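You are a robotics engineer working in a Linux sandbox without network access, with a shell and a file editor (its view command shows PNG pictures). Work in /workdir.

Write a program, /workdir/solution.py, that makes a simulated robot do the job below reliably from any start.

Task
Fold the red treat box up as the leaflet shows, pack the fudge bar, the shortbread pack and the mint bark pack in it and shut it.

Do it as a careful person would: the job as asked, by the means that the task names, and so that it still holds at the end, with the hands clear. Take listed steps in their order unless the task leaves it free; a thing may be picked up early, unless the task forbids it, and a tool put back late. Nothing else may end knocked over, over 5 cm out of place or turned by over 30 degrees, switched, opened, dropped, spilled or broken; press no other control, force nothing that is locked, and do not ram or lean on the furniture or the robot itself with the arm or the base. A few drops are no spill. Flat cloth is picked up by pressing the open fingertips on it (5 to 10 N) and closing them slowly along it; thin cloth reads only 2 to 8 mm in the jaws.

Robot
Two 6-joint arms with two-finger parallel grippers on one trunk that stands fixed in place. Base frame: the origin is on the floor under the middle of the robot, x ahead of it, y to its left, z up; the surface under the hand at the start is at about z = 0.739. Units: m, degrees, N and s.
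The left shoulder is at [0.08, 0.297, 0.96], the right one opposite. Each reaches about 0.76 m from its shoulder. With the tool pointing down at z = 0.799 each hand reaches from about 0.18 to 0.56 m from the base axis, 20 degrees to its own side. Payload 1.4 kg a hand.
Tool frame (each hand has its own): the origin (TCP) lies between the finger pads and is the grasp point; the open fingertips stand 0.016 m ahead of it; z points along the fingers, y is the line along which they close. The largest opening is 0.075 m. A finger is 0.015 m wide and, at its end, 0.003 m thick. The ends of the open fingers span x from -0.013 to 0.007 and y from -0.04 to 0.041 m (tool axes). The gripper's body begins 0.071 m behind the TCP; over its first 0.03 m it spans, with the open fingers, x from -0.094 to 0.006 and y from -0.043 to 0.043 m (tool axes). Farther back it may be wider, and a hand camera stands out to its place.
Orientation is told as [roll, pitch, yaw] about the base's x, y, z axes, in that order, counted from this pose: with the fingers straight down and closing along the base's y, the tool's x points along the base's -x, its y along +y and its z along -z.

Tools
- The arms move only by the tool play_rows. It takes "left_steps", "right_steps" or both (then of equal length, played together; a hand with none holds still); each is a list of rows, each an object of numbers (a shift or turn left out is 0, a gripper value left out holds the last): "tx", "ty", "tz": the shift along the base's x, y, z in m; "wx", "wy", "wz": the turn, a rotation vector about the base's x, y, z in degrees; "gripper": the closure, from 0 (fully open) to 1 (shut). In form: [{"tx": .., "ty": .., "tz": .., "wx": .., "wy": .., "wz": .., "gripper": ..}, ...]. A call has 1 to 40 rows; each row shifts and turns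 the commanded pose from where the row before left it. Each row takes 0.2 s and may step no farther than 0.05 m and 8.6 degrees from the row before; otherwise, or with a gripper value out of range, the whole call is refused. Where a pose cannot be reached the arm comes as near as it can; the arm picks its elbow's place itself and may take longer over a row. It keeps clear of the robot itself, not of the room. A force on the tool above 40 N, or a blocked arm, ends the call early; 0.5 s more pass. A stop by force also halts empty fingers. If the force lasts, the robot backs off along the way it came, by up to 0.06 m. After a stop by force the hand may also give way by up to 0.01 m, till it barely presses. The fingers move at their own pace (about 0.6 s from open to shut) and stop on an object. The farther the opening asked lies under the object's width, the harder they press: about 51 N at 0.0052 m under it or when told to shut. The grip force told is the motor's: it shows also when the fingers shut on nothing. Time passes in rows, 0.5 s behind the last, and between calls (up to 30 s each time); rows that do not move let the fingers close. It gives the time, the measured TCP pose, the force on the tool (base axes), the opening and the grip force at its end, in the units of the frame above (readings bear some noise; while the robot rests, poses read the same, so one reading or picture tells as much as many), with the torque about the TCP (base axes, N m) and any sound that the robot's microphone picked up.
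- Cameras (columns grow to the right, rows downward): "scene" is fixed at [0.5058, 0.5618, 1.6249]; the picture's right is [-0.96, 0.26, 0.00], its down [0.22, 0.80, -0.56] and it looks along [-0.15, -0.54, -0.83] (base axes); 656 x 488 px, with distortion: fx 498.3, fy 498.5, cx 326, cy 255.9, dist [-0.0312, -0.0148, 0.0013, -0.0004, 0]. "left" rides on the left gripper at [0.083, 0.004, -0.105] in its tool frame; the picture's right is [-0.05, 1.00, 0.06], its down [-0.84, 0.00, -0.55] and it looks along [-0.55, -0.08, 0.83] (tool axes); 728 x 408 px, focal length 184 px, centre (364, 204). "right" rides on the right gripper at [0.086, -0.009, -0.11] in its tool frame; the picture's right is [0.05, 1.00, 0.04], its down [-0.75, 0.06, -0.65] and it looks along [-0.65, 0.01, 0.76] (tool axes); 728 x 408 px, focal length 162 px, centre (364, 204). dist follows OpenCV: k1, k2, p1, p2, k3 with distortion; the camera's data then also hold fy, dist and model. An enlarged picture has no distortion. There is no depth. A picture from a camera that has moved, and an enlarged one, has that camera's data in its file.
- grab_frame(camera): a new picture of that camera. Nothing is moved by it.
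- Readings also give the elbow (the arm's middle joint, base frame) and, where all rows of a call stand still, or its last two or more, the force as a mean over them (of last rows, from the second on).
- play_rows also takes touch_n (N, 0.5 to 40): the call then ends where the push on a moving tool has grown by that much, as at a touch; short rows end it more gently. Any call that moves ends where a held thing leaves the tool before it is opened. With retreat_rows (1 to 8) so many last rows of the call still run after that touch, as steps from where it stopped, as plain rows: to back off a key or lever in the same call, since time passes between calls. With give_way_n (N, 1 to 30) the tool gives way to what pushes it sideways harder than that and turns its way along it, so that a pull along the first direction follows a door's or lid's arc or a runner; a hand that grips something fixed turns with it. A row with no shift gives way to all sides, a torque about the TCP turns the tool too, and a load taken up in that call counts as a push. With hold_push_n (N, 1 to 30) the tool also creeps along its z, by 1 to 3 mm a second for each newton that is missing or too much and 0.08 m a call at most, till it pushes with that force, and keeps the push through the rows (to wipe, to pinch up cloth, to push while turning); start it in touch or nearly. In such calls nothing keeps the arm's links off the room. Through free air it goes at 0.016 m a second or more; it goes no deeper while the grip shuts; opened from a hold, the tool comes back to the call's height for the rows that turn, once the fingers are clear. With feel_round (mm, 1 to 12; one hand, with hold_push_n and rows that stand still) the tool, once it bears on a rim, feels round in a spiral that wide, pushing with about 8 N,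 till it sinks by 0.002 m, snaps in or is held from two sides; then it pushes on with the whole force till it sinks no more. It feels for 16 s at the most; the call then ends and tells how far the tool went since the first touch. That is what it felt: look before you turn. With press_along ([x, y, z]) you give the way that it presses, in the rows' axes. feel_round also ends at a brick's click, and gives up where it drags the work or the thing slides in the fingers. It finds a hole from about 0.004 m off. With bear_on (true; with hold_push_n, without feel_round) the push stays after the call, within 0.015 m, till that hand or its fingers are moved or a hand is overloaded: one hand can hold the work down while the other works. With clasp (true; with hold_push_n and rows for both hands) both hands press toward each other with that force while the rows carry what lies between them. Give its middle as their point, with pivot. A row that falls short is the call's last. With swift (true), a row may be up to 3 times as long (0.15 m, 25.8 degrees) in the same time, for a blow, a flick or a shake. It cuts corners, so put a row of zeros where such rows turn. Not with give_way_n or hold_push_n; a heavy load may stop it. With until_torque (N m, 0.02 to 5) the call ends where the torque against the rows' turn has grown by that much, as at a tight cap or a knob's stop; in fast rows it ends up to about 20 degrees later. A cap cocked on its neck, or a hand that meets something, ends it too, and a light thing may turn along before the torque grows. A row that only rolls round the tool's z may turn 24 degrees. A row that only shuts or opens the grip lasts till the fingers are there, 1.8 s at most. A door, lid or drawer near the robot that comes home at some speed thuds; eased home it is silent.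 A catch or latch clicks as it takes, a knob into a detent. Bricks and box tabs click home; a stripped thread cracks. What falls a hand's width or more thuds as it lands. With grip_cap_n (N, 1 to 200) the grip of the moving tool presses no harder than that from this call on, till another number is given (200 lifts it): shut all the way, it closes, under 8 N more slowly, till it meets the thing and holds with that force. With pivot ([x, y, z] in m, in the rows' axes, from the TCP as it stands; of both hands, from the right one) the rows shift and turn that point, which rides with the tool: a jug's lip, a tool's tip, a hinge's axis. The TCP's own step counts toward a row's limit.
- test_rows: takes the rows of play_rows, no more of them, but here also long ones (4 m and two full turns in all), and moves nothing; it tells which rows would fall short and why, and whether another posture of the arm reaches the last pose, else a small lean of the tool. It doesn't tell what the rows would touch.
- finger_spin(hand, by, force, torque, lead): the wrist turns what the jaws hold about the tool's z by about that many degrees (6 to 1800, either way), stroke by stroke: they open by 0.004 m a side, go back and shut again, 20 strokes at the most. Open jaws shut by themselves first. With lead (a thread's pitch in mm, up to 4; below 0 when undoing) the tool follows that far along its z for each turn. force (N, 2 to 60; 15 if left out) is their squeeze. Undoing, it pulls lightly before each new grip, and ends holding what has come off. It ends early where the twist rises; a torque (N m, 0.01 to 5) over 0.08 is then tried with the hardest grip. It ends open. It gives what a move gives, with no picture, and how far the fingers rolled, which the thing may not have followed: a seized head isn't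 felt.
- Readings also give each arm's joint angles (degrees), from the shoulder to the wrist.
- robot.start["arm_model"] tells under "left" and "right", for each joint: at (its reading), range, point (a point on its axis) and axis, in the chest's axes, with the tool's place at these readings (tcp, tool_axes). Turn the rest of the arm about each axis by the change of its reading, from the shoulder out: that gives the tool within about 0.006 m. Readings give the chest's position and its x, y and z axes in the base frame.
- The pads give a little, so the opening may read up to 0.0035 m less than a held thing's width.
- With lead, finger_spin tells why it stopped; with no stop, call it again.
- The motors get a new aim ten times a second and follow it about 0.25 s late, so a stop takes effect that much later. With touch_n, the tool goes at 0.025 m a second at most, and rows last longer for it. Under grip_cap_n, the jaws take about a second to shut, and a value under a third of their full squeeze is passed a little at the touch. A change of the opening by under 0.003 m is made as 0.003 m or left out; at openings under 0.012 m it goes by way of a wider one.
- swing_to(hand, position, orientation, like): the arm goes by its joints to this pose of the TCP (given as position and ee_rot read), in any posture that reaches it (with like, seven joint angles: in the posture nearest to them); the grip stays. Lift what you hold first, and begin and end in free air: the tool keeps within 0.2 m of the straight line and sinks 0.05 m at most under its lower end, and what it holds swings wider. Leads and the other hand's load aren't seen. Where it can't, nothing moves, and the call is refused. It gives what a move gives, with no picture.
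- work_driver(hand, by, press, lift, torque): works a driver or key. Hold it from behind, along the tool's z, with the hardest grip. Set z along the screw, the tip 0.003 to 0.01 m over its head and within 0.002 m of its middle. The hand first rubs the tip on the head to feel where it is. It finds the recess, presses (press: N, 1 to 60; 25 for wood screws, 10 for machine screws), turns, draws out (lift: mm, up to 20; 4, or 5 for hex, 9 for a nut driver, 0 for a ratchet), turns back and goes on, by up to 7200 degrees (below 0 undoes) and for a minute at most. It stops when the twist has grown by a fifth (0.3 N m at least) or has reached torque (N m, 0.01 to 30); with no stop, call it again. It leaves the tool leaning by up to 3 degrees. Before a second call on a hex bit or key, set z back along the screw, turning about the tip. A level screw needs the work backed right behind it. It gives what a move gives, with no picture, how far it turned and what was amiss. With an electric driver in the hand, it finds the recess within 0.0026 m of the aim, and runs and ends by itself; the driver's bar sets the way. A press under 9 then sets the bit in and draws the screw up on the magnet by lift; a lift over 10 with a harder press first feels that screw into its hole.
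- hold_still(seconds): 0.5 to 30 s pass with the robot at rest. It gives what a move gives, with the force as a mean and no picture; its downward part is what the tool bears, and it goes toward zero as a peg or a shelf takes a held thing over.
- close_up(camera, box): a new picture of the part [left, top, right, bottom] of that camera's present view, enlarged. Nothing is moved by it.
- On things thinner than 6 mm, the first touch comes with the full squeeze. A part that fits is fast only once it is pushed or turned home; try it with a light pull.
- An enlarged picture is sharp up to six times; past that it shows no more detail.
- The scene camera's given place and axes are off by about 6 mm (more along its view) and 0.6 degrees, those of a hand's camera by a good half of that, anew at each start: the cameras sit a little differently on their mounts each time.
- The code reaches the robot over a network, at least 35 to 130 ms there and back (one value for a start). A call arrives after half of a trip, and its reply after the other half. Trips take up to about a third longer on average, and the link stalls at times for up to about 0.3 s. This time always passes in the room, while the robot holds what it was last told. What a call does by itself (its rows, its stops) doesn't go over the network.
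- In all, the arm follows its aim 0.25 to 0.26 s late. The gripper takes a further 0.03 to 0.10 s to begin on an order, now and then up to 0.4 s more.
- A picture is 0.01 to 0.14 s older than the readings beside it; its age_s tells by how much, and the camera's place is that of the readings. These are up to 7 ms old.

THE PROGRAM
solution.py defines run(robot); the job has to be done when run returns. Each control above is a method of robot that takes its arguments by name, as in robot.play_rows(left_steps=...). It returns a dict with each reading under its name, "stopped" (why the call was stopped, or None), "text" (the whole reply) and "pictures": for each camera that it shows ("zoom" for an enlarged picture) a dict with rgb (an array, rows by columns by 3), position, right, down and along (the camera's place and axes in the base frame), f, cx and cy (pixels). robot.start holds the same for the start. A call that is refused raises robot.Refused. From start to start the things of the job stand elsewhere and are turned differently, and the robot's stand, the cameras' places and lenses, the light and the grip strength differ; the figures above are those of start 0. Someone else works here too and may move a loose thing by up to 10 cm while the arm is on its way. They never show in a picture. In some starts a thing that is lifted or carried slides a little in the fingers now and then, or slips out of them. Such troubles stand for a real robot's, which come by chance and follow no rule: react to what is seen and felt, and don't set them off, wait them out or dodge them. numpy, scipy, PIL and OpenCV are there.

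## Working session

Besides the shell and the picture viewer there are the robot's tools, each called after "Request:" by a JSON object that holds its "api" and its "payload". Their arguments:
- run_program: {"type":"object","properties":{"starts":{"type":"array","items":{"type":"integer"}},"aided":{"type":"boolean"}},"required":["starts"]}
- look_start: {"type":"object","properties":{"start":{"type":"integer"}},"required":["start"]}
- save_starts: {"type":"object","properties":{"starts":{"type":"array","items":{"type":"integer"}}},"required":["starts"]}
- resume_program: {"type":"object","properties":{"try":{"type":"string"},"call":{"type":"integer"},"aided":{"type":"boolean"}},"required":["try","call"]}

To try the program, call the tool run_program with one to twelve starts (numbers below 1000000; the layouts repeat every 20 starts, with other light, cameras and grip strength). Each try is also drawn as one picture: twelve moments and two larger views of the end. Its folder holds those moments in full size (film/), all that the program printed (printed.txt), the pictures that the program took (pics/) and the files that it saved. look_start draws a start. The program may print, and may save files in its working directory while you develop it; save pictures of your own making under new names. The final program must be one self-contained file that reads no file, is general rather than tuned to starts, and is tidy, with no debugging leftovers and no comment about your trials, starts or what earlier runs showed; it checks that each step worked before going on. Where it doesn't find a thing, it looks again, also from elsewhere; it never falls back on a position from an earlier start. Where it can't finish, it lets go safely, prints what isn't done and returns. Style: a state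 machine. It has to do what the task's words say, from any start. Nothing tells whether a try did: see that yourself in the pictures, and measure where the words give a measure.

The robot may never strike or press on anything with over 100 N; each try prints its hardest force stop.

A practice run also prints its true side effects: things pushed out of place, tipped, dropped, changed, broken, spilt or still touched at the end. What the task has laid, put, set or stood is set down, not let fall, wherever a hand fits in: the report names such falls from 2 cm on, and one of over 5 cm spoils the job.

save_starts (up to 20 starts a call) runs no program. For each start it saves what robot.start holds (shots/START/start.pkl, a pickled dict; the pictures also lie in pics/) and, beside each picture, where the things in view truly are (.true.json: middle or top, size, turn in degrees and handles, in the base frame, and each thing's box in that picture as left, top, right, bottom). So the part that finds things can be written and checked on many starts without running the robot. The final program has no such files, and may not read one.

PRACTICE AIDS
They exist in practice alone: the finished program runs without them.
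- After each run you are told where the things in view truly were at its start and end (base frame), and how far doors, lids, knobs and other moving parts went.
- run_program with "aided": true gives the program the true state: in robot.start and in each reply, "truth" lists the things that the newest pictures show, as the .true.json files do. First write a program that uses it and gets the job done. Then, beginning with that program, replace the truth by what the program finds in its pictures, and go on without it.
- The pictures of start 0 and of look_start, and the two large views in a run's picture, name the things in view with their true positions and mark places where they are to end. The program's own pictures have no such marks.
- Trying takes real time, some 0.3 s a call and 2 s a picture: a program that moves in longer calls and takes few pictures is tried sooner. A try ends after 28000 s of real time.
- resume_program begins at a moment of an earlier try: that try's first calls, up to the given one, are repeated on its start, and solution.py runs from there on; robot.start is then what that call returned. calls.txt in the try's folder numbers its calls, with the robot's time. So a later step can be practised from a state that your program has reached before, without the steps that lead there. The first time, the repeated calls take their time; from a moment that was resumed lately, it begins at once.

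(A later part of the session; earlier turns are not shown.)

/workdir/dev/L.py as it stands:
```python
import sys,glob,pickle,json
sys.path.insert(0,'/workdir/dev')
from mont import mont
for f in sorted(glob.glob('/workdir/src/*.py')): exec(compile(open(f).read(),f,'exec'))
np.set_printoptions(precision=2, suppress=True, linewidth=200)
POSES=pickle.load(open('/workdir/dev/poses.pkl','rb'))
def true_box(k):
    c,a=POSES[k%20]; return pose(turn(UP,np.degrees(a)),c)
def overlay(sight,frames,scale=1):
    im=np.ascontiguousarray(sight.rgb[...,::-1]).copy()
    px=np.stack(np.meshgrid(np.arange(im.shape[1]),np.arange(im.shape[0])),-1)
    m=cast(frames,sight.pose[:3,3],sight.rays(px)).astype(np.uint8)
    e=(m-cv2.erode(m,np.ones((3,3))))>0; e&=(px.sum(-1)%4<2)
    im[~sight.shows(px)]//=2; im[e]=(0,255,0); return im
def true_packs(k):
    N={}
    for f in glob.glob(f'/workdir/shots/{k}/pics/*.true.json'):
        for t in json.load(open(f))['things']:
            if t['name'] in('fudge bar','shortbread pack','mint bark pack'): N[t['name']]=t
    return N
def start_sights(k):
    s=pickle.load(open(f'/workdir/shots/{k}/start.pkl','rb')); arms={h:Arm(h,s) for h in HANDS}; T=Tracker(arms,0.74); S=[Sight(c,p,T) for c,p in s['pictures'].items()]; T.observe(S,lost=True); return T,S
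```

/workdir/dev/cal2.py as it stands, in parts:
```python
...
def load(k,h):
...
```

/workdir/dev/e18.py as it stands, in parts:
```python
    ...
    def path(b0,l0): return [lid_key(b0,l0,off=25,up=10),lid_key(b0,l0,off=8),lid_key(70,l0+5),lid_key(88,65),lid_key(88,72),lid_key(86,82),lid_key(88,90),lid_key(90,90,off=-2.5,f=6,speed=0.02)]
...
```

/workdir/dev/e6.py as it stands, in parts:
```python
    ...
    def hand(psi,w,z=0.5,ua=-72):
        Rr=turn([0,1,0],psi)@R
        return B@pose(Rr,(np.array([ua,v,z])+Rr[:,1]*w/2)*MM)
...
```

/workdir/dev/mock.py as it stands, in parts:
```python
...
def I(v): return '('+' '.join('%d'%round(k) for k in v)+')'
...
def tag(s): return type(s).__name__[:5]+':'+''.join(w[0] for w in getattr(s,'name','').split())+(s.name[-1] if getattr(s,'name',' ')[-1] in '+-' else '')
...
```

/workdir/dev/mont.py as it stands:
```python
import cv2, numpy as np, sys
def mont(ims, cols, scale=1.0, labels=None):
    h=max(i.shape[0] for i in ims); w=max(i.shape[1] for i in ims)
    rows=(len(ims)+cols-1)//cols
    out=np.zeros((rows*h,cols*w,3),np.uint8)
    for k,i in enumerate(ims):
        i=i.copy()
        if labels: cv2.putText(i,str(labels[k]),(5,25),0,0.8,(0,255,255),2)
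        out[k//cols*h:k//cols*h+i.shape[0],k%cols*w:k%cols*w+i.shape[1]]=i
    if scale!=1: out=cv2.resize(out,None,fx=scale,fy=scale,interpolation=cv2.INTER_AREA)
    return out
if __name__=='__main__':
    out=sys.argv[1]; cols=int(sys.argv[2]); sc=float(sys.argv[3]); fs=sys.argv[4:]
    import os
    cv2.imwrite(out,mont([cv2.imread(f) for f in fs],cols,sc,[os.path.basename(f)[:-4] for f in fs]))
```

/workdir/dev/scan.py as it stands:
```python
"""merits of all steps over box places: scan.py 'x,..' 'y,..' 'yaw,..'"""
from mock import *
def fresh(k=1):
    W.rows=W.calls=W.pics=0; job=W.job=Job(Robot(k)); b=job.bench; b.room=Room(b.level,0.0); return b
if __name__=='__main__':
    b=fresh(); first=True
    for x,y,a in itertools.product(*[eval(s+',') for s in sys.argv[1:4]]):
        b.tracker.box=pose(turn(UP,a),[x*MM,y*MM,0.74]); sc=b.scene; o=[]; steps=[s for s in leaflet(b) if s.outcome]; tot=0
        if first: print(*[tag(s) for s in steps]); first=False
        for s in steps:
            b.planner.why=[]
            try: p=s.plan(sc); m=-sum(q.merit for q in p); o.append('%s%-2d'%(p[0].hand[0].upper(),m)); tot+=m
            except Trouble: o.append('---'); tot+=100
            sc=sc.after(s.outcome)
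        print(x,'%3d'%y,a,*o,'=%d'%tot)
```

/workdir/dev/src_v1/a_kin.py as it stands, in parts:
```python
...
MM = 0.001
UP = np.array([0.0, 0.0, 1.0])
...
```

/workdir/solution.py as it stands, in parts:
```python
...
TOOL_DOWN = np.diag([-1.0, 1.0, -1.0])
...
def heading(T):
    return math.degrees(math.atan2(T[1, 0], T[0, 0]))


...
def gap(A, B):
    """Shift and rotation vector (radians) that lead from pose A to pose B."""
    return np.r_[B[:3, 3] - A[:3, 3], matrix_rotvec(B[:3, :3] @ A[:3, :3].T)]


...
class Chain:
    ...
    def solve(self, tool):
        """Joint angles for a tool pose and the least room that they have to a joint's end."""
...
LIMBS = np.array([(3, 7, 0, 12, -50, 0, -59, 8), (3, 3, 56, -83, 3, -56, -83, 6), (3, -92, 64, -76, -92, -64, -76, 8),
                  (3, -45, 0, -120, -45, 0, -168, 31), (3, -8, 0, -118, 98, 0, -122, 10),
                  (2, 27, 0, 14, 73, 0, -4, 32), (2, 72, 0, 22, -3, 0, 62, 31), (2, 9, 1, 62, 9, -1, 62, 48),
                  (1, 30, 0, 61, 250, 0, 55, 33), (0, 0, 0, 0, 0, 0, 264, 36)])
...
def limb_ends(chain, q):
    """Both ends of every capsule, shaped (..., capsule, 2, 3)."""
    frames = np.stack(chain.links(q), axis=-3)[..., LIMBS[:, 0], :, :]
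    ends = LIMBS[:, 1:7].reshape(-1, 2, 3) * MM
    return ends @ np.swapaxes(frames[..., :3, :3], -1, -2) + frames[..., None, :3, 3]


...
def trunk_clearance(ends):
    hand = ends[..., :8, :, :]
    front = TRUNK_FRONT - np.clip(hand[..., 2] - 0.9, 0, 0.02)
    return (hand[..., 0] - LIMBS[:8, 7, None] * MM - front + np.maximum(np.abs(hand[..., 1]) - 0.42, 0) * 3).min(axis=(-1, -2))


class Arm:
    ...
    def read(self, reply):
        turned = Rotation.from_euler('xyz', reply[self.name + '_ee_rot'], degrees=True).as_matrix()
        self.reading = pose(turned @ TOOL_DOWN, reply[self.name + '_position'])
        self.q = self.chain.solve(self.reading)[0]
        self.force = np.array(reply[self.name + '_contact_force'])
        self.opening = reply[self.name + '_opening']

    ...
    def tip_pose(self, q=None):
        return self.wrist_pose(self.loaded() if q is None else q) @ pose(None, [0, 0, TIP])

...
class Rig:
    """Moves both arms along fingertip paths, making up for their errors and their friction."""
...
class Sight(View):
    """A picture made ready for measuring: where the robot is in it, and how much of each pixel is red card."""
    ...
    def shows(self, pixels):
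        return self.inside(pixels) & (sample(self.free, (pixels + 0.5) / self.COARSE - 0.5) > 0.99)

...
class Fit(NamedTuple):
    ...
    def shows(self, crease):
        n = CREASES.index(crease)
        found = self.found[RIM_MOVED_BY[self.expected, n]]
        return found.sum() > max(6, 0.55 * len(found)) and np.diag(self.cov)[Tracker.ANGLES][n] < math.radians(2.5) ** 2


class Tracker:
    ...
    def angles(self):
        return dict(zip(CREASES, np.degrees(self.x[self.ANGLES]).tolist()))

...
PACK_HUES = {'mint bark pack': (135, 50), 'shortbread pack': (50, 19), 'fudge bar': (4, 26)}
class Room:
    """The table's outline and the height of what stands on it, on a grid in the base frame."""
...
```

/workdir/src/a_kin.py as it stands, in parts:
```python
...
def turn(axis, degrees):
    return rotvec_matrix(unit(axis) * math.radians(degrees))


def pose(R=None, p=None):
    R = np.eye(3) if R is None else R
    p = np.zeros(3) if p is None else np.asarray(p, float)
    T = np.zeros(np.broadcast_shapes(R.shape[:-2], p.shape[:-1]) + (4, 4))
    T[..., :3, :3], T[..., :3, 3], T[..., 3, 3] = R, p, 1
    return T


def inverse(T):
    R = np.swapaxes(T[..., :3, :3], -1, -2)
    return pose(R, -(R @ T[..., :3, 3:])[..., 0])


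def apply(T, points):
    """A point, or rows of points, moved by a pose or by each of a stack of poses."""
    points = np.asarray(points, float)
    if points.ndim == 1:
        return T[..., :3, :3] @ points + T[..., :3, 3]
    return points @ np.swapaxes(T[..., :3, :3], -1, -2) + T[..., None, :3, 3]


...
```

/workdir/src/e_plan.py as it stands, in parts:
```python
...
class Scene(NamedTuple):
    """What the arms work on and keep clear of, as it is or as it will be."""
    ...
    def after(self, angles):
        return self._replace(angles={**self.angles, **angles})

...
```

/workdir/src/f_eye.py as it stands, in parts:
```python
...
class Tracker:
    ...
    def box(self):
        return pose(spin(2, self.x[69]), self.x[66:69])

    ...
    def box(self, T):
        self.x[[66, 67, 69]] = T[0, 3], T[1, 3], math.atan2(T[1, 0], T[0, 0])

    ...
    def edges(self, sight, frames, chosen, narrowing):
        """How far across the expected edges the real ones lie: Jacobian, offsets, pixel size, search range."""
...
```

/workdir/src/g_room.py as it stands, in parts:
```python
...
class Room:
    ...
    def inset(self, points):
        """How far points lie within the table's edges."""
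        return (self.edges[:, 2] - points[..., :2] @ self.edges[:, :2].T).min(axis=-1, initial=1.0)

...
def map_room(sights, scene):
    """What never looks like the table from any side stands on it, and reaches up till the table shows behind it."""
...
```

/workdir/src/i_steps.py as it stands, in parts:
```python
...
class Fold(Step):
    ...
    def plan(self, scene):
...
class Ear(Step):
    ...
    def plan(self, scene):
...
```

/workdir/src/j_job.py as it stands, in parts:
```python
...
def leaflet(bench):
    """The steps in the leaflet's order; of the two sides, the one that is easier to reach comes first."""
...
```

```bash
cd /workdir && cat > dev/t2.py <<'EOF'
from scan import *
k=int(sys.argv[1]); T,S=start_sights(k); TP=true_packs(k)
packs={n:T.box@inverse(true_box(k))@pose(turn(UP,t['yaw']),t['centre']) for n,t in TP.items()}
b=fresh(k); b.room=map_room(S,Scene(T.box,T.angles,packs,None)); print(b.room.edges[0])
for x,y,a in itertools.product(*[eval(s+',') for s in sys.argv[2:5]]):
    b.tracker.box=pose(turn(UP,a),[x*MM,y*MM,0.74]); sc=b.scene; o=[]; tot=0
    ins=b.room.inset(apply(sc.box,np.array([(-69,-88,0),(69,-88,0),(0,-125,0),(0,0,0)])*MM))*1000
    if ins[3]<40: continue
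    steps=[s for s in leaflet(b) if s.outcome]
    for s in steps:
        try: p=s.plan(sc); m=-sum(q.merit for q in p); o.append('%s%-2d'%(p[0].hand[0].upper(),m)); tot+=m
        except Trouble: o.append('---'); tot+=100
        sc=sc.after(s.outcome)
    if tot<int(sys.argv[5]): print(x,'%3d %3d'%(y,a),''.join(o),I(ins))
EOF
export OMP_NUM_THREADS=1 OPENBLAS_NUM_THREADS=1; cd dev; (python3 t2.py 8 380,410 90,130,170,210 -10,0,10,20,30 390 > /tmp/a.txt &  python3 t2.py 8 440,470,500 0,50,90,130,170 -10,0,10,20,30 390 > /tmp/b.txt; wait); cat /tmp/a.txt /tmp/b.txt
```

```text
[-0.8  -0.6  -0.31]
380  90   0 L0 L1 R0 R0 ---R9 L2 ---L0 L0 L0 L0 L10L7  (-60 50 -28 48)
380  90  10 L0 L1 R0 R1 ------L7 ---L3 L4 L1 L0 L10L6  (-54 69 -9 48)
380 130   0 L0 L0 R0 R0 L0 ---L2 ---L0 L0 L0 L0 ---L7  (-36 74 -4 72)
380 130  10 L0 L0 R0 R1 L0 ---L7 ---L4 L5 L0 L0 L19L7  (-30 93 15 72)
380 170 -10 L0 L0 R0 R0 L0 ---L2 L3 L0 L0 L0 L1 ------ (-16 78 4 96)
380 170   0 L0 L0 R0 R0 L0 ---L7 ---L0 L0 L0 L0 ---L8  (-12 98 21 96)
380 210 -10 L0 L0 R0 R0 L0 ---L8 L2 L4 L0 L0 L8 ------ (8 103 28 120)
380 210   0 L0 L0 R0 R0 L0 ---L7 L1 L0 L0 L0 L0 ------ (12 122 45 120)
380 210  10 L0 L0 R0 R0 L0 ------L3 L0 L0 L0 L0 ---L16 (18 141 63 120)
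410  90 -10 L0 L0 R0 R0 ---R6 L2 ---L0 L2 L0 L0 ---L7  (-40 54 -20 72)
410  90   0 L0 L0 R0 R0 R0 ---L5 ---L0 L0 L0 L0 L13L7  (-36 74 -4 72)
410  90  10 L0 L0 R0 R0 R0 ---L9 ---L0 L0 L0 L0 L12L7  (-30 93 15 72)
410  90  20 L0 L0 R1 R1 R0 ---------L0 L3 L9 L0 L19L4  (-20 112 35 72)
410 130 -10 L0 L0 R0 R0 L0 ---L2 L2 L1 L1 L0 L0 ---L10 (-16 78 4 96)
410 130   0 L0 L0 R0 R0 L0 ---L7 ---L0 L0 L0 L0 ---L7  (-12 98 20 96)
410 130  20 L0 L0 R1 R1 L1 ------L3 L3 L3 L9 L0 ---L5  (4 136 59 96)
410 170 -10 L0 L0 R0 R0 L0 ---L7 L2 L9 L1 L2 L6 ------ (8 102 28 120)
410 170   0 L0 L0 R0 R0 L0 ---L8 L3 L0 L0 L0 L0 ------ (12 122 45 120)
410 170  10 L0 L0 R0 R0 L0 ------L2 L0 L0 L0 L0 ---L11 (18 141 63 120)
410 170  20 L0 L0 R1 R1 L0 ------L3 L8 L4 L0 L0 ---L10 (28 160 83 120)
[-0.8  -0.6  -0.31]
440   0 -10 R2 R2 R4 R0 ---R2 L2 ---L6 L12L0 L0 ---L7  (-70 24 -50 41)
440   0   0 L2 L5 R0 R0 ------L2 ---L0 L2 L0 L0 L13L7  (-67 44 -34 41)
440  50   0 L1 L2 R0 R0 R0 ---L7 ---L0 L2 L0 L0 L13L7  (-37 74 -4 71)
440  50  10 L1 L1 R1 R1 R0 ---------L0 L0 L0 L0 L12L7  (-30 93 15 71)
440  50  20 L1 L1 R1 R1 R0 ---------L0 L0 L0 L0 L9 L6  (-20 112 35 71)
440  90 -10 L5 R5 R0 R0 L1 ---L2 L2 L5 L8 L2 L0 ---L7  (-16 78 4 96)
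440  90   0 L0 L1 R0 R0 L1 ---L7 ---L0 L2 L0 L0 ---L7  (-13 98 20 96)
440  90  20 L0 L0 R2 R1 R1 ------L1 L0 L0 L0 L0 L13L5  (4 136 59 96)
440  90  30 L0 L0 R2 R0 R1 ------L3 L0 L2 L15L0 ---L5  (16 153 80 96)
440 130 -10 L0 L3 R0 R0 L0 ---L7 L2 ---L7 L3 L3 ---L17 (8 102 28 120)
440 130  10 L0 L0 R0 R0 L1 ------L2 L0 L0 L0 L0 ---L10 (18 141 63 120)
440 130  20 L0 L0 R1 R0 R3 ------L1 L0 L0 L0 L0 ---L6  (28 160 83 120)
440 130  30 L0 L0 R3 R2 R3 ------L2 L0 L2 L15L0 ---L11 (40 177 104 120)
440 170  10 L0 L0 R0 R0 L0 ------L1 L0 L0 L0 L0 ---L13 (42 165 87 144)
470   0  10 L2 L6 R2 R0 R0 ---------L0 L0 L0 L0 L12L7  (-36 87 9 65)
470  50  20 L1 L1 R1 R1 R1 ------L1 L0 L0 L0 L0 L10--- (4 136 59 95)
470  90  10 L1 L2 R0 R0 R3 ------L2 L0 L0 L0 L0 ---L10 (18 141 63 120)
470 130  10 L1 L1 R0 R0 L4 ------L2 L2 L1 L0 L0 ---L10 (42 165 87 144)
500  50  20 L1 L3 R2 R2 R1 ------L1 L0 L0 L0 L0 L11--- (28 160 83 119)
500  50  30 L1 L2 R3 R3 R3 ------L1 L0 L0 L0 L0 L8 --- (40 177 104 119)
500  90  10 L4 L9 R1 R0 R5 ------L1 L7 L6 L0 L0 ---L11 (42 165 87 143)
500  90  20 L1 L2 R3 R0 R5 ------L1 L0 L0 L0 L0 L14--- (52 184 107 143)
500  90  30 L1 L1 R3 R3 R5 ------L1 L0 L0 L0 L0 L15--- (64 201 128 143)
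```

```bash
cd /workdir && cat > dev/why.py <<'EOF'
"""why.py tag x y yaw"""
from scan import *
b=fresh(); x,y,a=map(float,sys.argv[2:5]); b.tracker.box=pose(turn(UP,a),[x*MM,y*MM,0.74]); sc=b.scene
for s in [s for s in leaflet(b) if s.outcome]:
    if tag(s).startswith(sys.argv[1]):
        b.planner.why=[]
        try: print([(p.hand,round(p.merit,1),I(p.role.keys[-1].at),I(p.attitude[:,2]*100),I(p.attitude[:,0]*100)) for p in s.plan(sc)])
        except Trouble as e: print(e)
        print(*[' '.join(map(str,w)) for w in b.planner.why],sep=' | '); break
    sc=sc.after(s.outcome)
EOF
cd dev; python3 why.py Front 390 170 0; python3 why.py Ear:be- 390 130 0;  python3 why.py Stand 390 170 0; python3 why.py Stand 390 -30 0
```

```text
the hands cannot both reach their places
left (50 -219 32) (0 1 1 1 1) (-80 124 44 998 501) | left (-50 -219 32) (0 1 1 1 1) (-72 21 44 998 589) | left 0 0 | right (50 -219 32) (0 1 1 1 1) (-36 166 44 998 501) | right (-50 -69 10) (0 1 1 1 1) (-41 58 12 998 514) | right 0 0
[('left', np.float64(-0.4), '(-52 109 72)', '(0 -41 -91)', '(-87 -46 20)'), ('right', np.float64(-2.0), '(-88 -40 24)', '(0 50 -87)', '(0 -87 -50)')]
left 40 5 | right (-64 55 26) (1 1 0 1 1) (3 38 -12 998 597) | right 0 0
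the hands cannot both reach their places
right (-40 -52 2) (52 47 0 52 52) (20 49 -24 998 568) | right (0 -52 2) (47 44 0 47 47) (1 91 -21 998 540) | right (40 -52 2) (34 34 0 34 34) (5 127 -17 998 489) | left 1 0 | right (0 322 29) (0 0 6 6 6) (-508 -22 17 998 586) | right 0 0
[('left', np.float64(-3.3), '(0 310 65)', '(0 0 -100)', '(-100 0 0)'), ('right', np.float64(-7.5), '(40 -52 2)', '(10 18 -98)', '(-99 1 -10)')]
right (-40 -52 2) (145 134 0 145 145) (45 21 -7 998 608) | left 2 3 | right (0 322 29) (0 3 6 6 6) (-288 11 17 998 586) | right 0 0
```

```bash
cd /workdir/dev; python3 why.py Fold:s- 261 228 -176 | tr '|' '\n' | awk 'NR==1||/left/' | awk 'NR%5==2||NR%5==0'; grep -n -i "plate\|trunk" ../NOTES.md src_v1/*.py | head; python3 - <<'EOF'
import sys; sys.path.insert(0,'/workdir/dev')
import cv2,glob
from mont import mont
fs=sorted(glob.glob('/workdir/shots/4/pics/*.png')); print(fs)
ims=[cv2.resize(cv2.imread(f),(728,488)) for f in fs]
cv2.imwrite('/workdir/dev/a.png',mont([ims[0],ims[2]],2,1,['l','s']))
EOF
```

```text
left (-66 0 2) (6 0 7 7 7) (13 -22 10 998 573) 
 left (-66 -55 2) (7 0 8 8 8) (6 -39 10 998 574) 
 left (-66 0 2) (6 0 7 7 7) (16 -13 11 998 573) 
 left (-66 -55 2) (8 0 8 8 8) (9 -29 11 998 574) 
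 left (-66 0 2) (6 0 7 7 7) (20 -4 12 998 573) 
 left (-66 -55 2) (8 0 8 8 8) (13 -18 12 998 574) 
 left (-66 0 2) (1 0 1 1 1) (20 -11 13 998 573) 
 left (-66 -55 2) (8 0 8 8 8) (17 -6 13 998 574) 
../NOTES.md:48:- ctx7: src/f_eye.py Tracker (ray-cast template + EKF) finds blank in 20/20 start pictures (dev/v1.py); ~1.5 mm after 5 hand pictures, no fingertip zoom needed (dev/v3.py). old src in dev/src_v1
src_v1/c_arm.py:13:TRUNK_FRONT = 0.172
src_v1/c_arm.py:38:def trunk_clearance(ends):
src_v1/c_arm.py:40:    front = TRUNK_FRONT - np.clip(hand[..., 2] - 0.9, 0, 0.02)
src_v1/e_plan.py:139:            margins[:, :2] = np.minimum(margins[:, :2], np.c_[room - 0.035, trunk_clearance(ends).min(axis=1) - 0.004])
src_v1/e_plan.py:202:        margins = [block_clearance(centres, radii, blocks), trunk_clearance(ends) + 0.008]
['/workdir/shots/4/pics/000_left.png', '/workdir/shots/4/pics/000_right.png', '/workdir/shots/4/pics/000_scene.png']
```

View /workdir/dev/a.png

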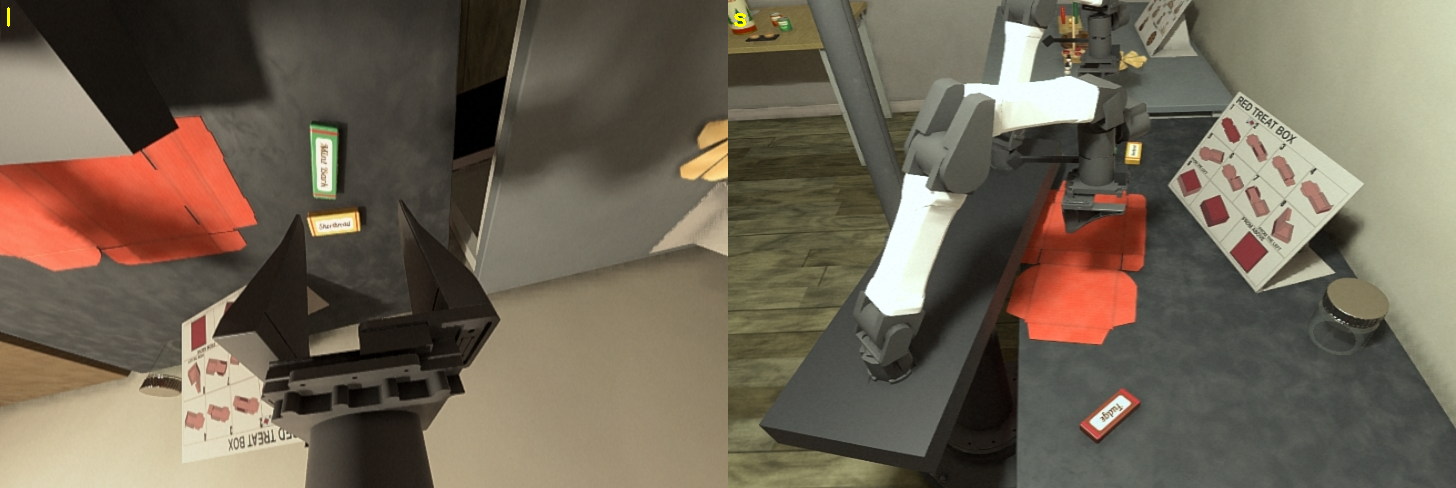

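```bash
cd /workdir/dev; cat e7.py | cut -c1-220; python3 - <<'EOF'
import pickle
D=pickle.load(open('/workdir/dev/body.pkl','rb')); print(type(D),len(D)); print(str(D[0])[:500] if isinstance(D,(list,tuple)) else list(D)[:5])
EOF
grep -n "trunk\|plate\|body" colfit.py | cut -c1-220
```

```text
def run(robot):
    x=X(robot); A=x.rig.arms
    H={h:pose(TOOL_DOWN,[0.36,s*0.33,0.88]) for h,s in (('left',1),('right',-1))}
    x.rig.move({h:[H[h]] for h in HANDS})
    rng=np.random.default_rng(0); D=[]
    def row(a,b): return dict(zip(('tx','ty','tz','wx','wy','wz'),(gap(a,b)*np.repeat([1,57.29578],3)).tolist()))
    def ori(s): return turn([1,0,0],-s*rng.uniform(-15,45))@turn([0,1,0],rng.uniform(-40,20))@turn(UP,-s*35+rng.uniform(-100,100))@TOOL_DOWN
    while len(D)<700:
        h,o,s=('left','right',1) if len(D)%2 else ('right','left',-1)
        body=len(D)%7==0
        p=np.array([rng.uniform(0.25,0.5),rng.uniform(-0.1,0.1),rng.uniform(0.75,0.83)])
        To=pose(ori(-s),p) if not body else A[o].commanded
        R=ori(s)
        if body: p=np.array([0.3,rng.uniform(-0.1,0.25)*s,p[2]]); T1=pose(R,p); T2=pose(R,p-[0.25,0,0])
        else:
            p=p+[rng.uniform(-0.1,0.1),0,rng.uniform(-0.04,0.04)]; T1=pose(R,p+[0,s*0.28,0]); T2=pose(R,p)
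        if any(A[k].chain.solve(T,A[k].q)[1]>1e-4 for k,T in ((o,To),(h,T1))): continue
        z={'tx':0.0}
        r=robot.test_rows(**{h+'_steps':[row(A[h].commanded,T1),z,row(T1,T2)],o+'_steps':[z,row(A[o].commanded,To),z]})
        D.append((h,o,To,T1,T2,r))
    pickle.dump(D,open('D.pkl','wb'))
    for d in D[:5]: P(d[-1])
<class 'tuple'> 2
[[[ 216.42396262 -131.35329662  753.42983066]
  [ 286.51762655  -98.07606907  733.94895791]
  [ 297.99497733  -72.15985161  819.51542384]
  ...
  [ 270.84566014  -17.13287208  977.28064792]
  [ 270.84566014  -17.13287208  977.28064792]
  [ 170.68262522 -151.49376055 1165.79992567]]

 [[ 221.21686487   -2.97398976  797.56747404]
  [ 171.53644353  -46.62209742  842.58634158]
  [ 189.98061345    5.6769941   913.64700314]
  ...
  [ 238.43929426   82.78068376 1036.00989697]
  [ 238.43929426   82.7806
9:    t=r['text']; m=re.match(h+r" hand would fall short: row 3 \(row 3: the arm would meet the (other arm|robot's body); short by ([\d.]+) m and 0.0",t)
```

```bash
cd /workdir && cat > dev/tail.py <<'EOF'


import pickle, io, time, base64, zlib, traceback
OUT=open('out.txt','w')
def P(*a): print(' '.join(' '.join(str(x).split()) for x in a),file=OUT,flush=True)
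def I(v): return '('+' '.join('%d'%round(k) for k in v)+')'
TN={'front wall':'front','wall top':'top','inner wall':'inner','back wall':'back','lid':'lid','lid flap':'flap'}
for a_,s_ in (('right','+'),('left','-')):
    TN.update({a_+' side':'side'+s_,a_+' front ear':'front ear'+s_,a_+' back ear':'back ear'+s_,a_+' lid wing':'wing'+s_})
def short(n): return ''.join(w[0] for w in n.split())+n[-1]*(n[-1] in '+-') if ' ' in n else n
def boxs(T): return I(np.r_[T[:2,3]*1000,heading(T)])
def tag(s): return type(s).__name__+':'+short(getattr(s,'name','_'))
class Spy:
    def __init__(s,robot): s.r=robot; s.start=robot.start; s.Refused=robot.Refused; s.n=0; s.angles={}; s.seen=[]; s.box=None; s.packs={}; s.tilt=0; s.time=0; s.shown={}; s.take(robot.start)
    def __getattr__(s,name):
        def call(**k):
            s.n+=1; r=getattr(s.r,name)(**k); s.take(r); return r
        return call
    def take(s,r):
        T={t['name']:t for t in r.get('truth') or []}; s.seen=[]; s.time=r.get('time',s.time)
        for n,t in T.items():
            if n[14:] in TN: s.angles[TN[n[14:]]]=t['now']; s.seen.append(TN[n[14:]])
            if n in PACK_HUES: s.packs[n]=pose(turn(UP,t['yaw']),t['centre'])
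        if 'red treat box' in T: t=T['red treat box']; s.box=pose(turn(UP,t['yaw']),t['centre']); s.tilt=t['tilt']
    def news(s):
        o=[]
        if s.box is not None and (s.shown.get('box') is None or np.abs(gap(s.box,s.shown['box'])*[1,1,1,.1,.1,.1]).max()>0.0019): s.shown['box']=s.box; o.append('B'+boxs(s.box))
        if s.tilt: o.append(f'tilt{s.tilt}')
        for k,v in s.angles.items():
            if abs(v-s.shown.get(k,0))>2.4: o.append(f"{short(k)}={v:.0f}"); s.shown[k]=v
        return o
class Pk(pickle.Pickler):
    def persistent_id(s,o):
        if isinstance(o,Spy): return 'SPY'
        if isinstance(o,type) and globals().get(o.__name__) is o and o.__module__==Rig.__module__: return o.__name__
class Un(pickle.Unpickler):
    def persistent_load(s,n): return globals()[n]
Room.__getstate__=lambda s:(s.level,np.float16(s.heights),s.edges,s.bare)
Room.__setstate__=lambda s,v:s.__init__(v[0],np.float64(v[1]),*v[2:])
def dump(o,name):
    with open(name,'wb') as f: Pk(f).dump(o)
def slim(S):
    out=[]
    for s in S:
        c=Sight.__new__(Sight); c.__dict__={k:v for k,v in s.__dict__.items() if k!='cover'}; c.rgb=cv2.imencode('.jpg',s.rgb,[1,97,cv2.IMWRITE_JPEG_SAMPLING_FACTOR,cv2.IMWRITE_JPEG_SAMPLING_FACTOR_444])[1]; c.free=s.free.astype(bool); out.append(c)
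    return out
def wrap(cls,name):
    def deco(f):
        old=getattr(cls,name); setattr(cls,name,lambda *a,**k:f(old,*a,**k))
    return deco
@wrap(Tracker,'observe')
def _(old,T,sights,doubts=(),**k):
    dump((T,slim(sights),doubts,k,SPY.box,SPY.angles),'look%03d.pkl'%SPY.n); t=time.process_time()
    fit=old(T,sights,doubts,**k); A=T.angles; D=[n for d in doubts for n in d]
    off=[f"{short(n)}~{A[n]:.0f}/{SPY.angles.get(n,0):.0f}"+'?'*(n not in SPY.seen)+'*'*bool(fit and not fit.shows(n)) for n in A if n in D or n in SPY.seen and abs(A[n]-SPY.angles[n])>4]
    P('  look',SPY.n,''.join(s.camera[0] for s in sights),*['%.2f'%f.share for f in T.fits],boxs(T.box),*off,'%.0fs'%(time.process_time()-t)); del T.fits; return fit
@wrap(Bench,'note_pack')
def _(old,b,name,sights,*a):
    if len(sights)<4: dump((name,slim(sights),a,b.level,b.tracker.box,SPY.box,SPY.packs),'pack%03d.pkl'%SPY.n)
    r=old(b,name,sights,*a); o=[]
    if r and name in SPY.packs: E=inverse(b.tracker.box@inverse(SPY.box)@SPY.packs[name])@b.packs[name]; o=['err',boxs(E),'true',boxs(SPY.packs[name])]
    P('  pack',SPY.n,short(name),'%.2f'%b.match,boxs(b.packs[name]) if r else '-',*o); return r
def say(b,hands):
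    B=b.tracker.box; o=[]
    for h in hands:
        a=b.arms[h]; o+=[h[0].upper()+I(apply(inverse(B),a.tip_pose()[:3,3])*1000),'e'+I(B[:3,:3].T@gap(a.tip_pose(a.aim),a.tip_pose())[:3]*1000),'F'+I(B[:3,:3].T@a.force)]+['o%.0f/%.0f'%(a.opening*1000,b.rig.reply[h+'_gripper_force'])]*int(0.001<a.opening<0.073)
    P('    do',SPY.n,*o,*SPY.news())
@wrap(Bench,'do')
def _(old,b,part,*a,**k):
    try: old(b,part,*a,**k)
    finally: say(b,[part.hand])
@wrap(Bench,'do_together')
def _(old,b,*a,**k):
    try: old(b,*a,**k)
    finally: say(b,[p.hand for p,_ in a])
def print(*a,file=None,flush=False,_p=print):
    _p(*a,file=file,flush=flush)
    if file is None: P('PRINT',*a)
def run(robot):
    global SPY
    SPY=Spy(robot)
    if 'RES' in globals():
        job=Job.__new__(Job); job.__dict__,left,SPY.n=Un(io.BytesIO(zlib.decompress(base64.b85decode(RES)))).load()
        job.agenda=leaflet(job.bench)[-left:]; state=job.choose
    else: job=Job(SPY); state=job.survey
    b=job.bench; b.overview.rgb=None; last=None
    if 'main' in globals(): state=main(job) or state
    while state:
        n=state.__name__; b.planner.why=[]; t=time.process_time()
        if n=='act':
            P('ACT',SPY.n,'t%d'%SPY.time,tag(job.agenda[0]),*[f'{p.hand[0].upper()}{I(p.role.keys[-1].at)}z{I(p.attitude[:,2]*100)}x{I(p.attitude[:,0]*100)}{p.merit:.0f}' for p in job.parts])
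        if n=='plan' and job.agenda[0] is not last:
            last=job.agenda[0]; b.rig.reply={}; left=sum(not isinstance(s,(Drag,SetAside)) for s in job.agenda)
            dump(({**job.__dict__,'agenda':None,'parts':[]},left,SPY.n),'mark%03d.pkl'%SPY.n); P('MARK',SPY.n,tag(last))
            if globals().get('UNTIL','@') in tag(last): return
        try:
            state=state()
            if n=='survey': dump((slim(b.__dict__.pop('kept')),b.scene,SPY.box,SPY.packs),'survey.pkl')
            if n=='plan' and state!=job.act: P('  why',b.planner.why[-4:])
            if n=='rearrange': P('RE',*[tag(s)+(boxs(s.goal) if isinstance(s,Drag) else '') for s in job.agenda if isinstance(s,(Drag,SetAside))],'%ds'%(time.process_time()-t))
        except (Trouble, robot.Refused) as trouble:
            print(f'Setback in {n}: {trouble}.'); state=None if n=='leave' else job.recover
        except Exception:
            P('CRASH',traceback.format_exc()[-900:]); return
    P('END',SPY.n,'t%d'%SPY.time,*[f'{short(k)}={v:.0f}' for k,v in SPY.angles.items()])
EOF
cat > dev/mk.py <<'EOF'
"""mk.py [run:call] [until=Tag] [extra.py] : build solution.py with the dev tail"""
import sys,glob,zlib,base64
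s=''.join(open(f).read() for f in sorted(glob.glob('/workdir/src/*.py')))+open('/workdir/dev/tail.py').read()
for a in sys.argv[1:]:
    if a.startswith('until='): s+=f'UNTIL={a[6:]!r}\n'
    elif a.endswith('.py'): s+=open('/workdir/dev/'+a).read()
    else:
        r,c=a.split(':'); f,=glob.glob(f'/workdir/runs/{r}*/mark{int(c):03d}.pkl'); s+='RES=%r\n'%base64.b85encode(zlib.compress(open(f,'rb').read()))
compile(s,'solution.py','exec'); open('/workdir/solution.py','w').write(s); print(len(s))
EOF
cat > dev/e20.py <<'EOF'
def main(job):
    b=job.bench; a=b.arms['left']
    def row(A,B): return dict(zip(('tx','ty','tz','wx','wy','wz'),(gap(A,B)*np.repeat([1,57.29578],3)).tolist()))
    for y,lean,z in itertools.product((0.12,0.23),(25,35,50),(0.75,0.77,0.8,0.84)):
        R=turn([0,1,0],-lean)@turn(UP,-90)@TOOL_DOWN; T1=pose(R,[0.45,y,z]); T2=pose(R,[0.1,y,z])
        t=SPY.r.test_rows(left_steps=[{'tx':0.0},row(a.commanded,T1),row(T1,T2)],right_steps=[{'ty':-0.2},{'tx':0.0},{'tx':0.0}])['text']
        m=re.search(r'row 3: ([^;]*); short by ([\d.]+) m',t)
        if m:
            E=limb_ends(a.chain,a.chain.solve(pose(R,[0.1+float(m[2]),y,z]))[0]); e=E[:8].reshape(-1,3); r=np.repeat(LIMBS[:8,7],2)*MM; i=(e[:,0]-r).argmin()
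            P('probe',y,lean,z,m[1][-14:],'x%.3f'%(0.1+float(m[2])),'cl%.0f'%(trunk_clearance(E)*1000),I(e[i]*1000),r[i])
        else: P(t[:100])
EOF
python3 dev/mk.py e20.py until=Ear
```

```text
120642
```

Request:
{"api": "run_program", "payload": {"starts": [1], "aided": true}}

```text
start 1: the program ran to its end; ended at 448 s after 287 calls; force stops 1, the hardest at 40 N; side effects: none; picture: runs/075_start1/film.png
truly, at the start (base frame, m): red treat box middle [0.365, 0.037, 0.74], turned -179.0 degrees; fudge bar middle [0.206, 0.441, 0.749], turned -117.0 degrees; red treat box inside top [0.365, 0.035, 0.742], turned -179.0 degrees; shortbread pack middle [0.525, 0.138, 0.748], turned -92.0 degrees; mint bark pack middle [0.586, -0.322, 0.748], turned 9.0 degrees; red treat box wall top middle [0.363, 0.181, 0.74], turned to -0.0 degrees (shut 90.0, open 0.0); red treat box front wall middle [0.363, 0.153, 0.74], turned to -0.0 degrees (shut 90.0, open 0.0); red treat box inner wall middle [0.362, 0.208, 0.74], turned to 0.0 degrees (shut 90.0, open 0.0); red treat box right front ear middle [0.252, 0.153, 0.74], turned to -0.0 degrees (shut 90.0, open 0.0); red treat box left front ear middle [0.474, 0.156, 0.74], turned to -0.0 degrees (shut 90.0, open 0.0); red treat box right back ear middle [0.255, -0.081, 0.74], turned to 0.0 degrees (shut 90.0, open 0.0); red treat box right side middle [0.253, 0.035, 0.74], turned to 0.0 degrees (shut 90.0, open 0.0); red treat box back wall middle [0.366, -0.08, 0.74], turned to -0.0 degrees (shut 90.0, open 0.0); red treat box left side middle [0.476, 0.038, 0.74], turned to 0.0 degrees (shut 90.0, open 0.0); red treat box right lid wing middle [0.267, -0.195, 0.74], turned to 0.0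 degrees (shut 90.0, open 0.0); red treat box lid middle [0.368, -0.191, 0.74], turned to 0.0 degrees (shut 90.0, open 0.0)
truly, at the end (base frame, m): red treat box middle [0.398, 0.001, 0.74], turned -179.0 degrees; fudge bar middle [0.206, 0.441, 0.749], turned -117.0 degrees; red treat box inside top [0.398, -0.001, 0.742], turned -179.0 degrees; shortbread pack middle [0.458, 0.313, 0.748], turned 1.0 degrees; mint bark pack middle [0.586, -0.322, 0.748], turned 9.0 degrees; red treat box right side middle [0.31, 0.0, 0.765], turned to 86.0 degrees (shut 90.0, open 0.0); red treat box right front ear middle [0.303, 0.117, 0.764], turned to -11.7 degrees (shut 90.0, open 0.0); red treat box right back ear middle [0.306, -0.115, 0.764], turned to -12.0 degrees (shut 90.0, open 0.0); red treat box front wall middle [0.397, 0.117, 0.74], turned to 0.1 degrees (shut 90.0, open 0.0); red treat box back wall middle [0.4, -0.115, 0.74], turned to 0.0 degrees (shut 90.0, open 0.0); red treat box left side middle [0.486, 0.002, 0.765], turned to 87.7 degrees (shut 90.0, open 0.0); red treat box inner wall middle [0.396, 0.172, 0.74], turned to -0.0 degrees (shut 90.0, open 0.0); red treat box left front ear middle [0.492, 0.118, 0.764], turned to -14.5 degrees (shut 90.0, open 0.0); red treat box left back ear middle [0.494, -0.113, 0.764], turned to -14.7 degrees (shut 90.0, open 0.0); red treat box right lid wing middle [0.3, -0.231, 0.74], turned to 0.0 degrees (shut 90.0, open 0.0); red treat box lid middle [0.401, -0.226, 0.74], turned to -0.0 degrees (shut 90.0, open 0.0)
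truly, parts that move: red treat box wall top turns from 90 (shut) to 0 (open) degrees: -0 at the start, -0 to -0 on the way, -0 at the end; red treat box front wall turns from 90 (shut) to 0 (open) degrees: -0 at the start, -0 to 0.2 on the way, 0.1 at the end; red treat box inner wall turns from 90 (shut) to 0 (open) degrees: 0 at the start, 0 to 0 on the way, -0 at the end; red treat box right front ear turns from 90 (shut) to 0 (open) degrees: -0 at the start, -32.8 to 0.1 on the way, -11.7 at the end; red treat box left front ear turns from 90 (shut) to 0 (open) degrees: -0 at the start, -36.4 to -0 on the way, -14.5 at the end; red treat box right back ear turns from 90 (shut) to 0 (open) degrees: 0 at the start, -33.2 to 0.1 on the way, -12 at the end; red treat box right side turns from 90 (shut) to 0 (open) degrees: 0 at the start, 0 to 150 on the way, 86 at the end; red treat box back wall turns from 90 (shut) to 0 (open) degrees: -0 at the start, -0 to 0.1 on the way, 0 at the end
```

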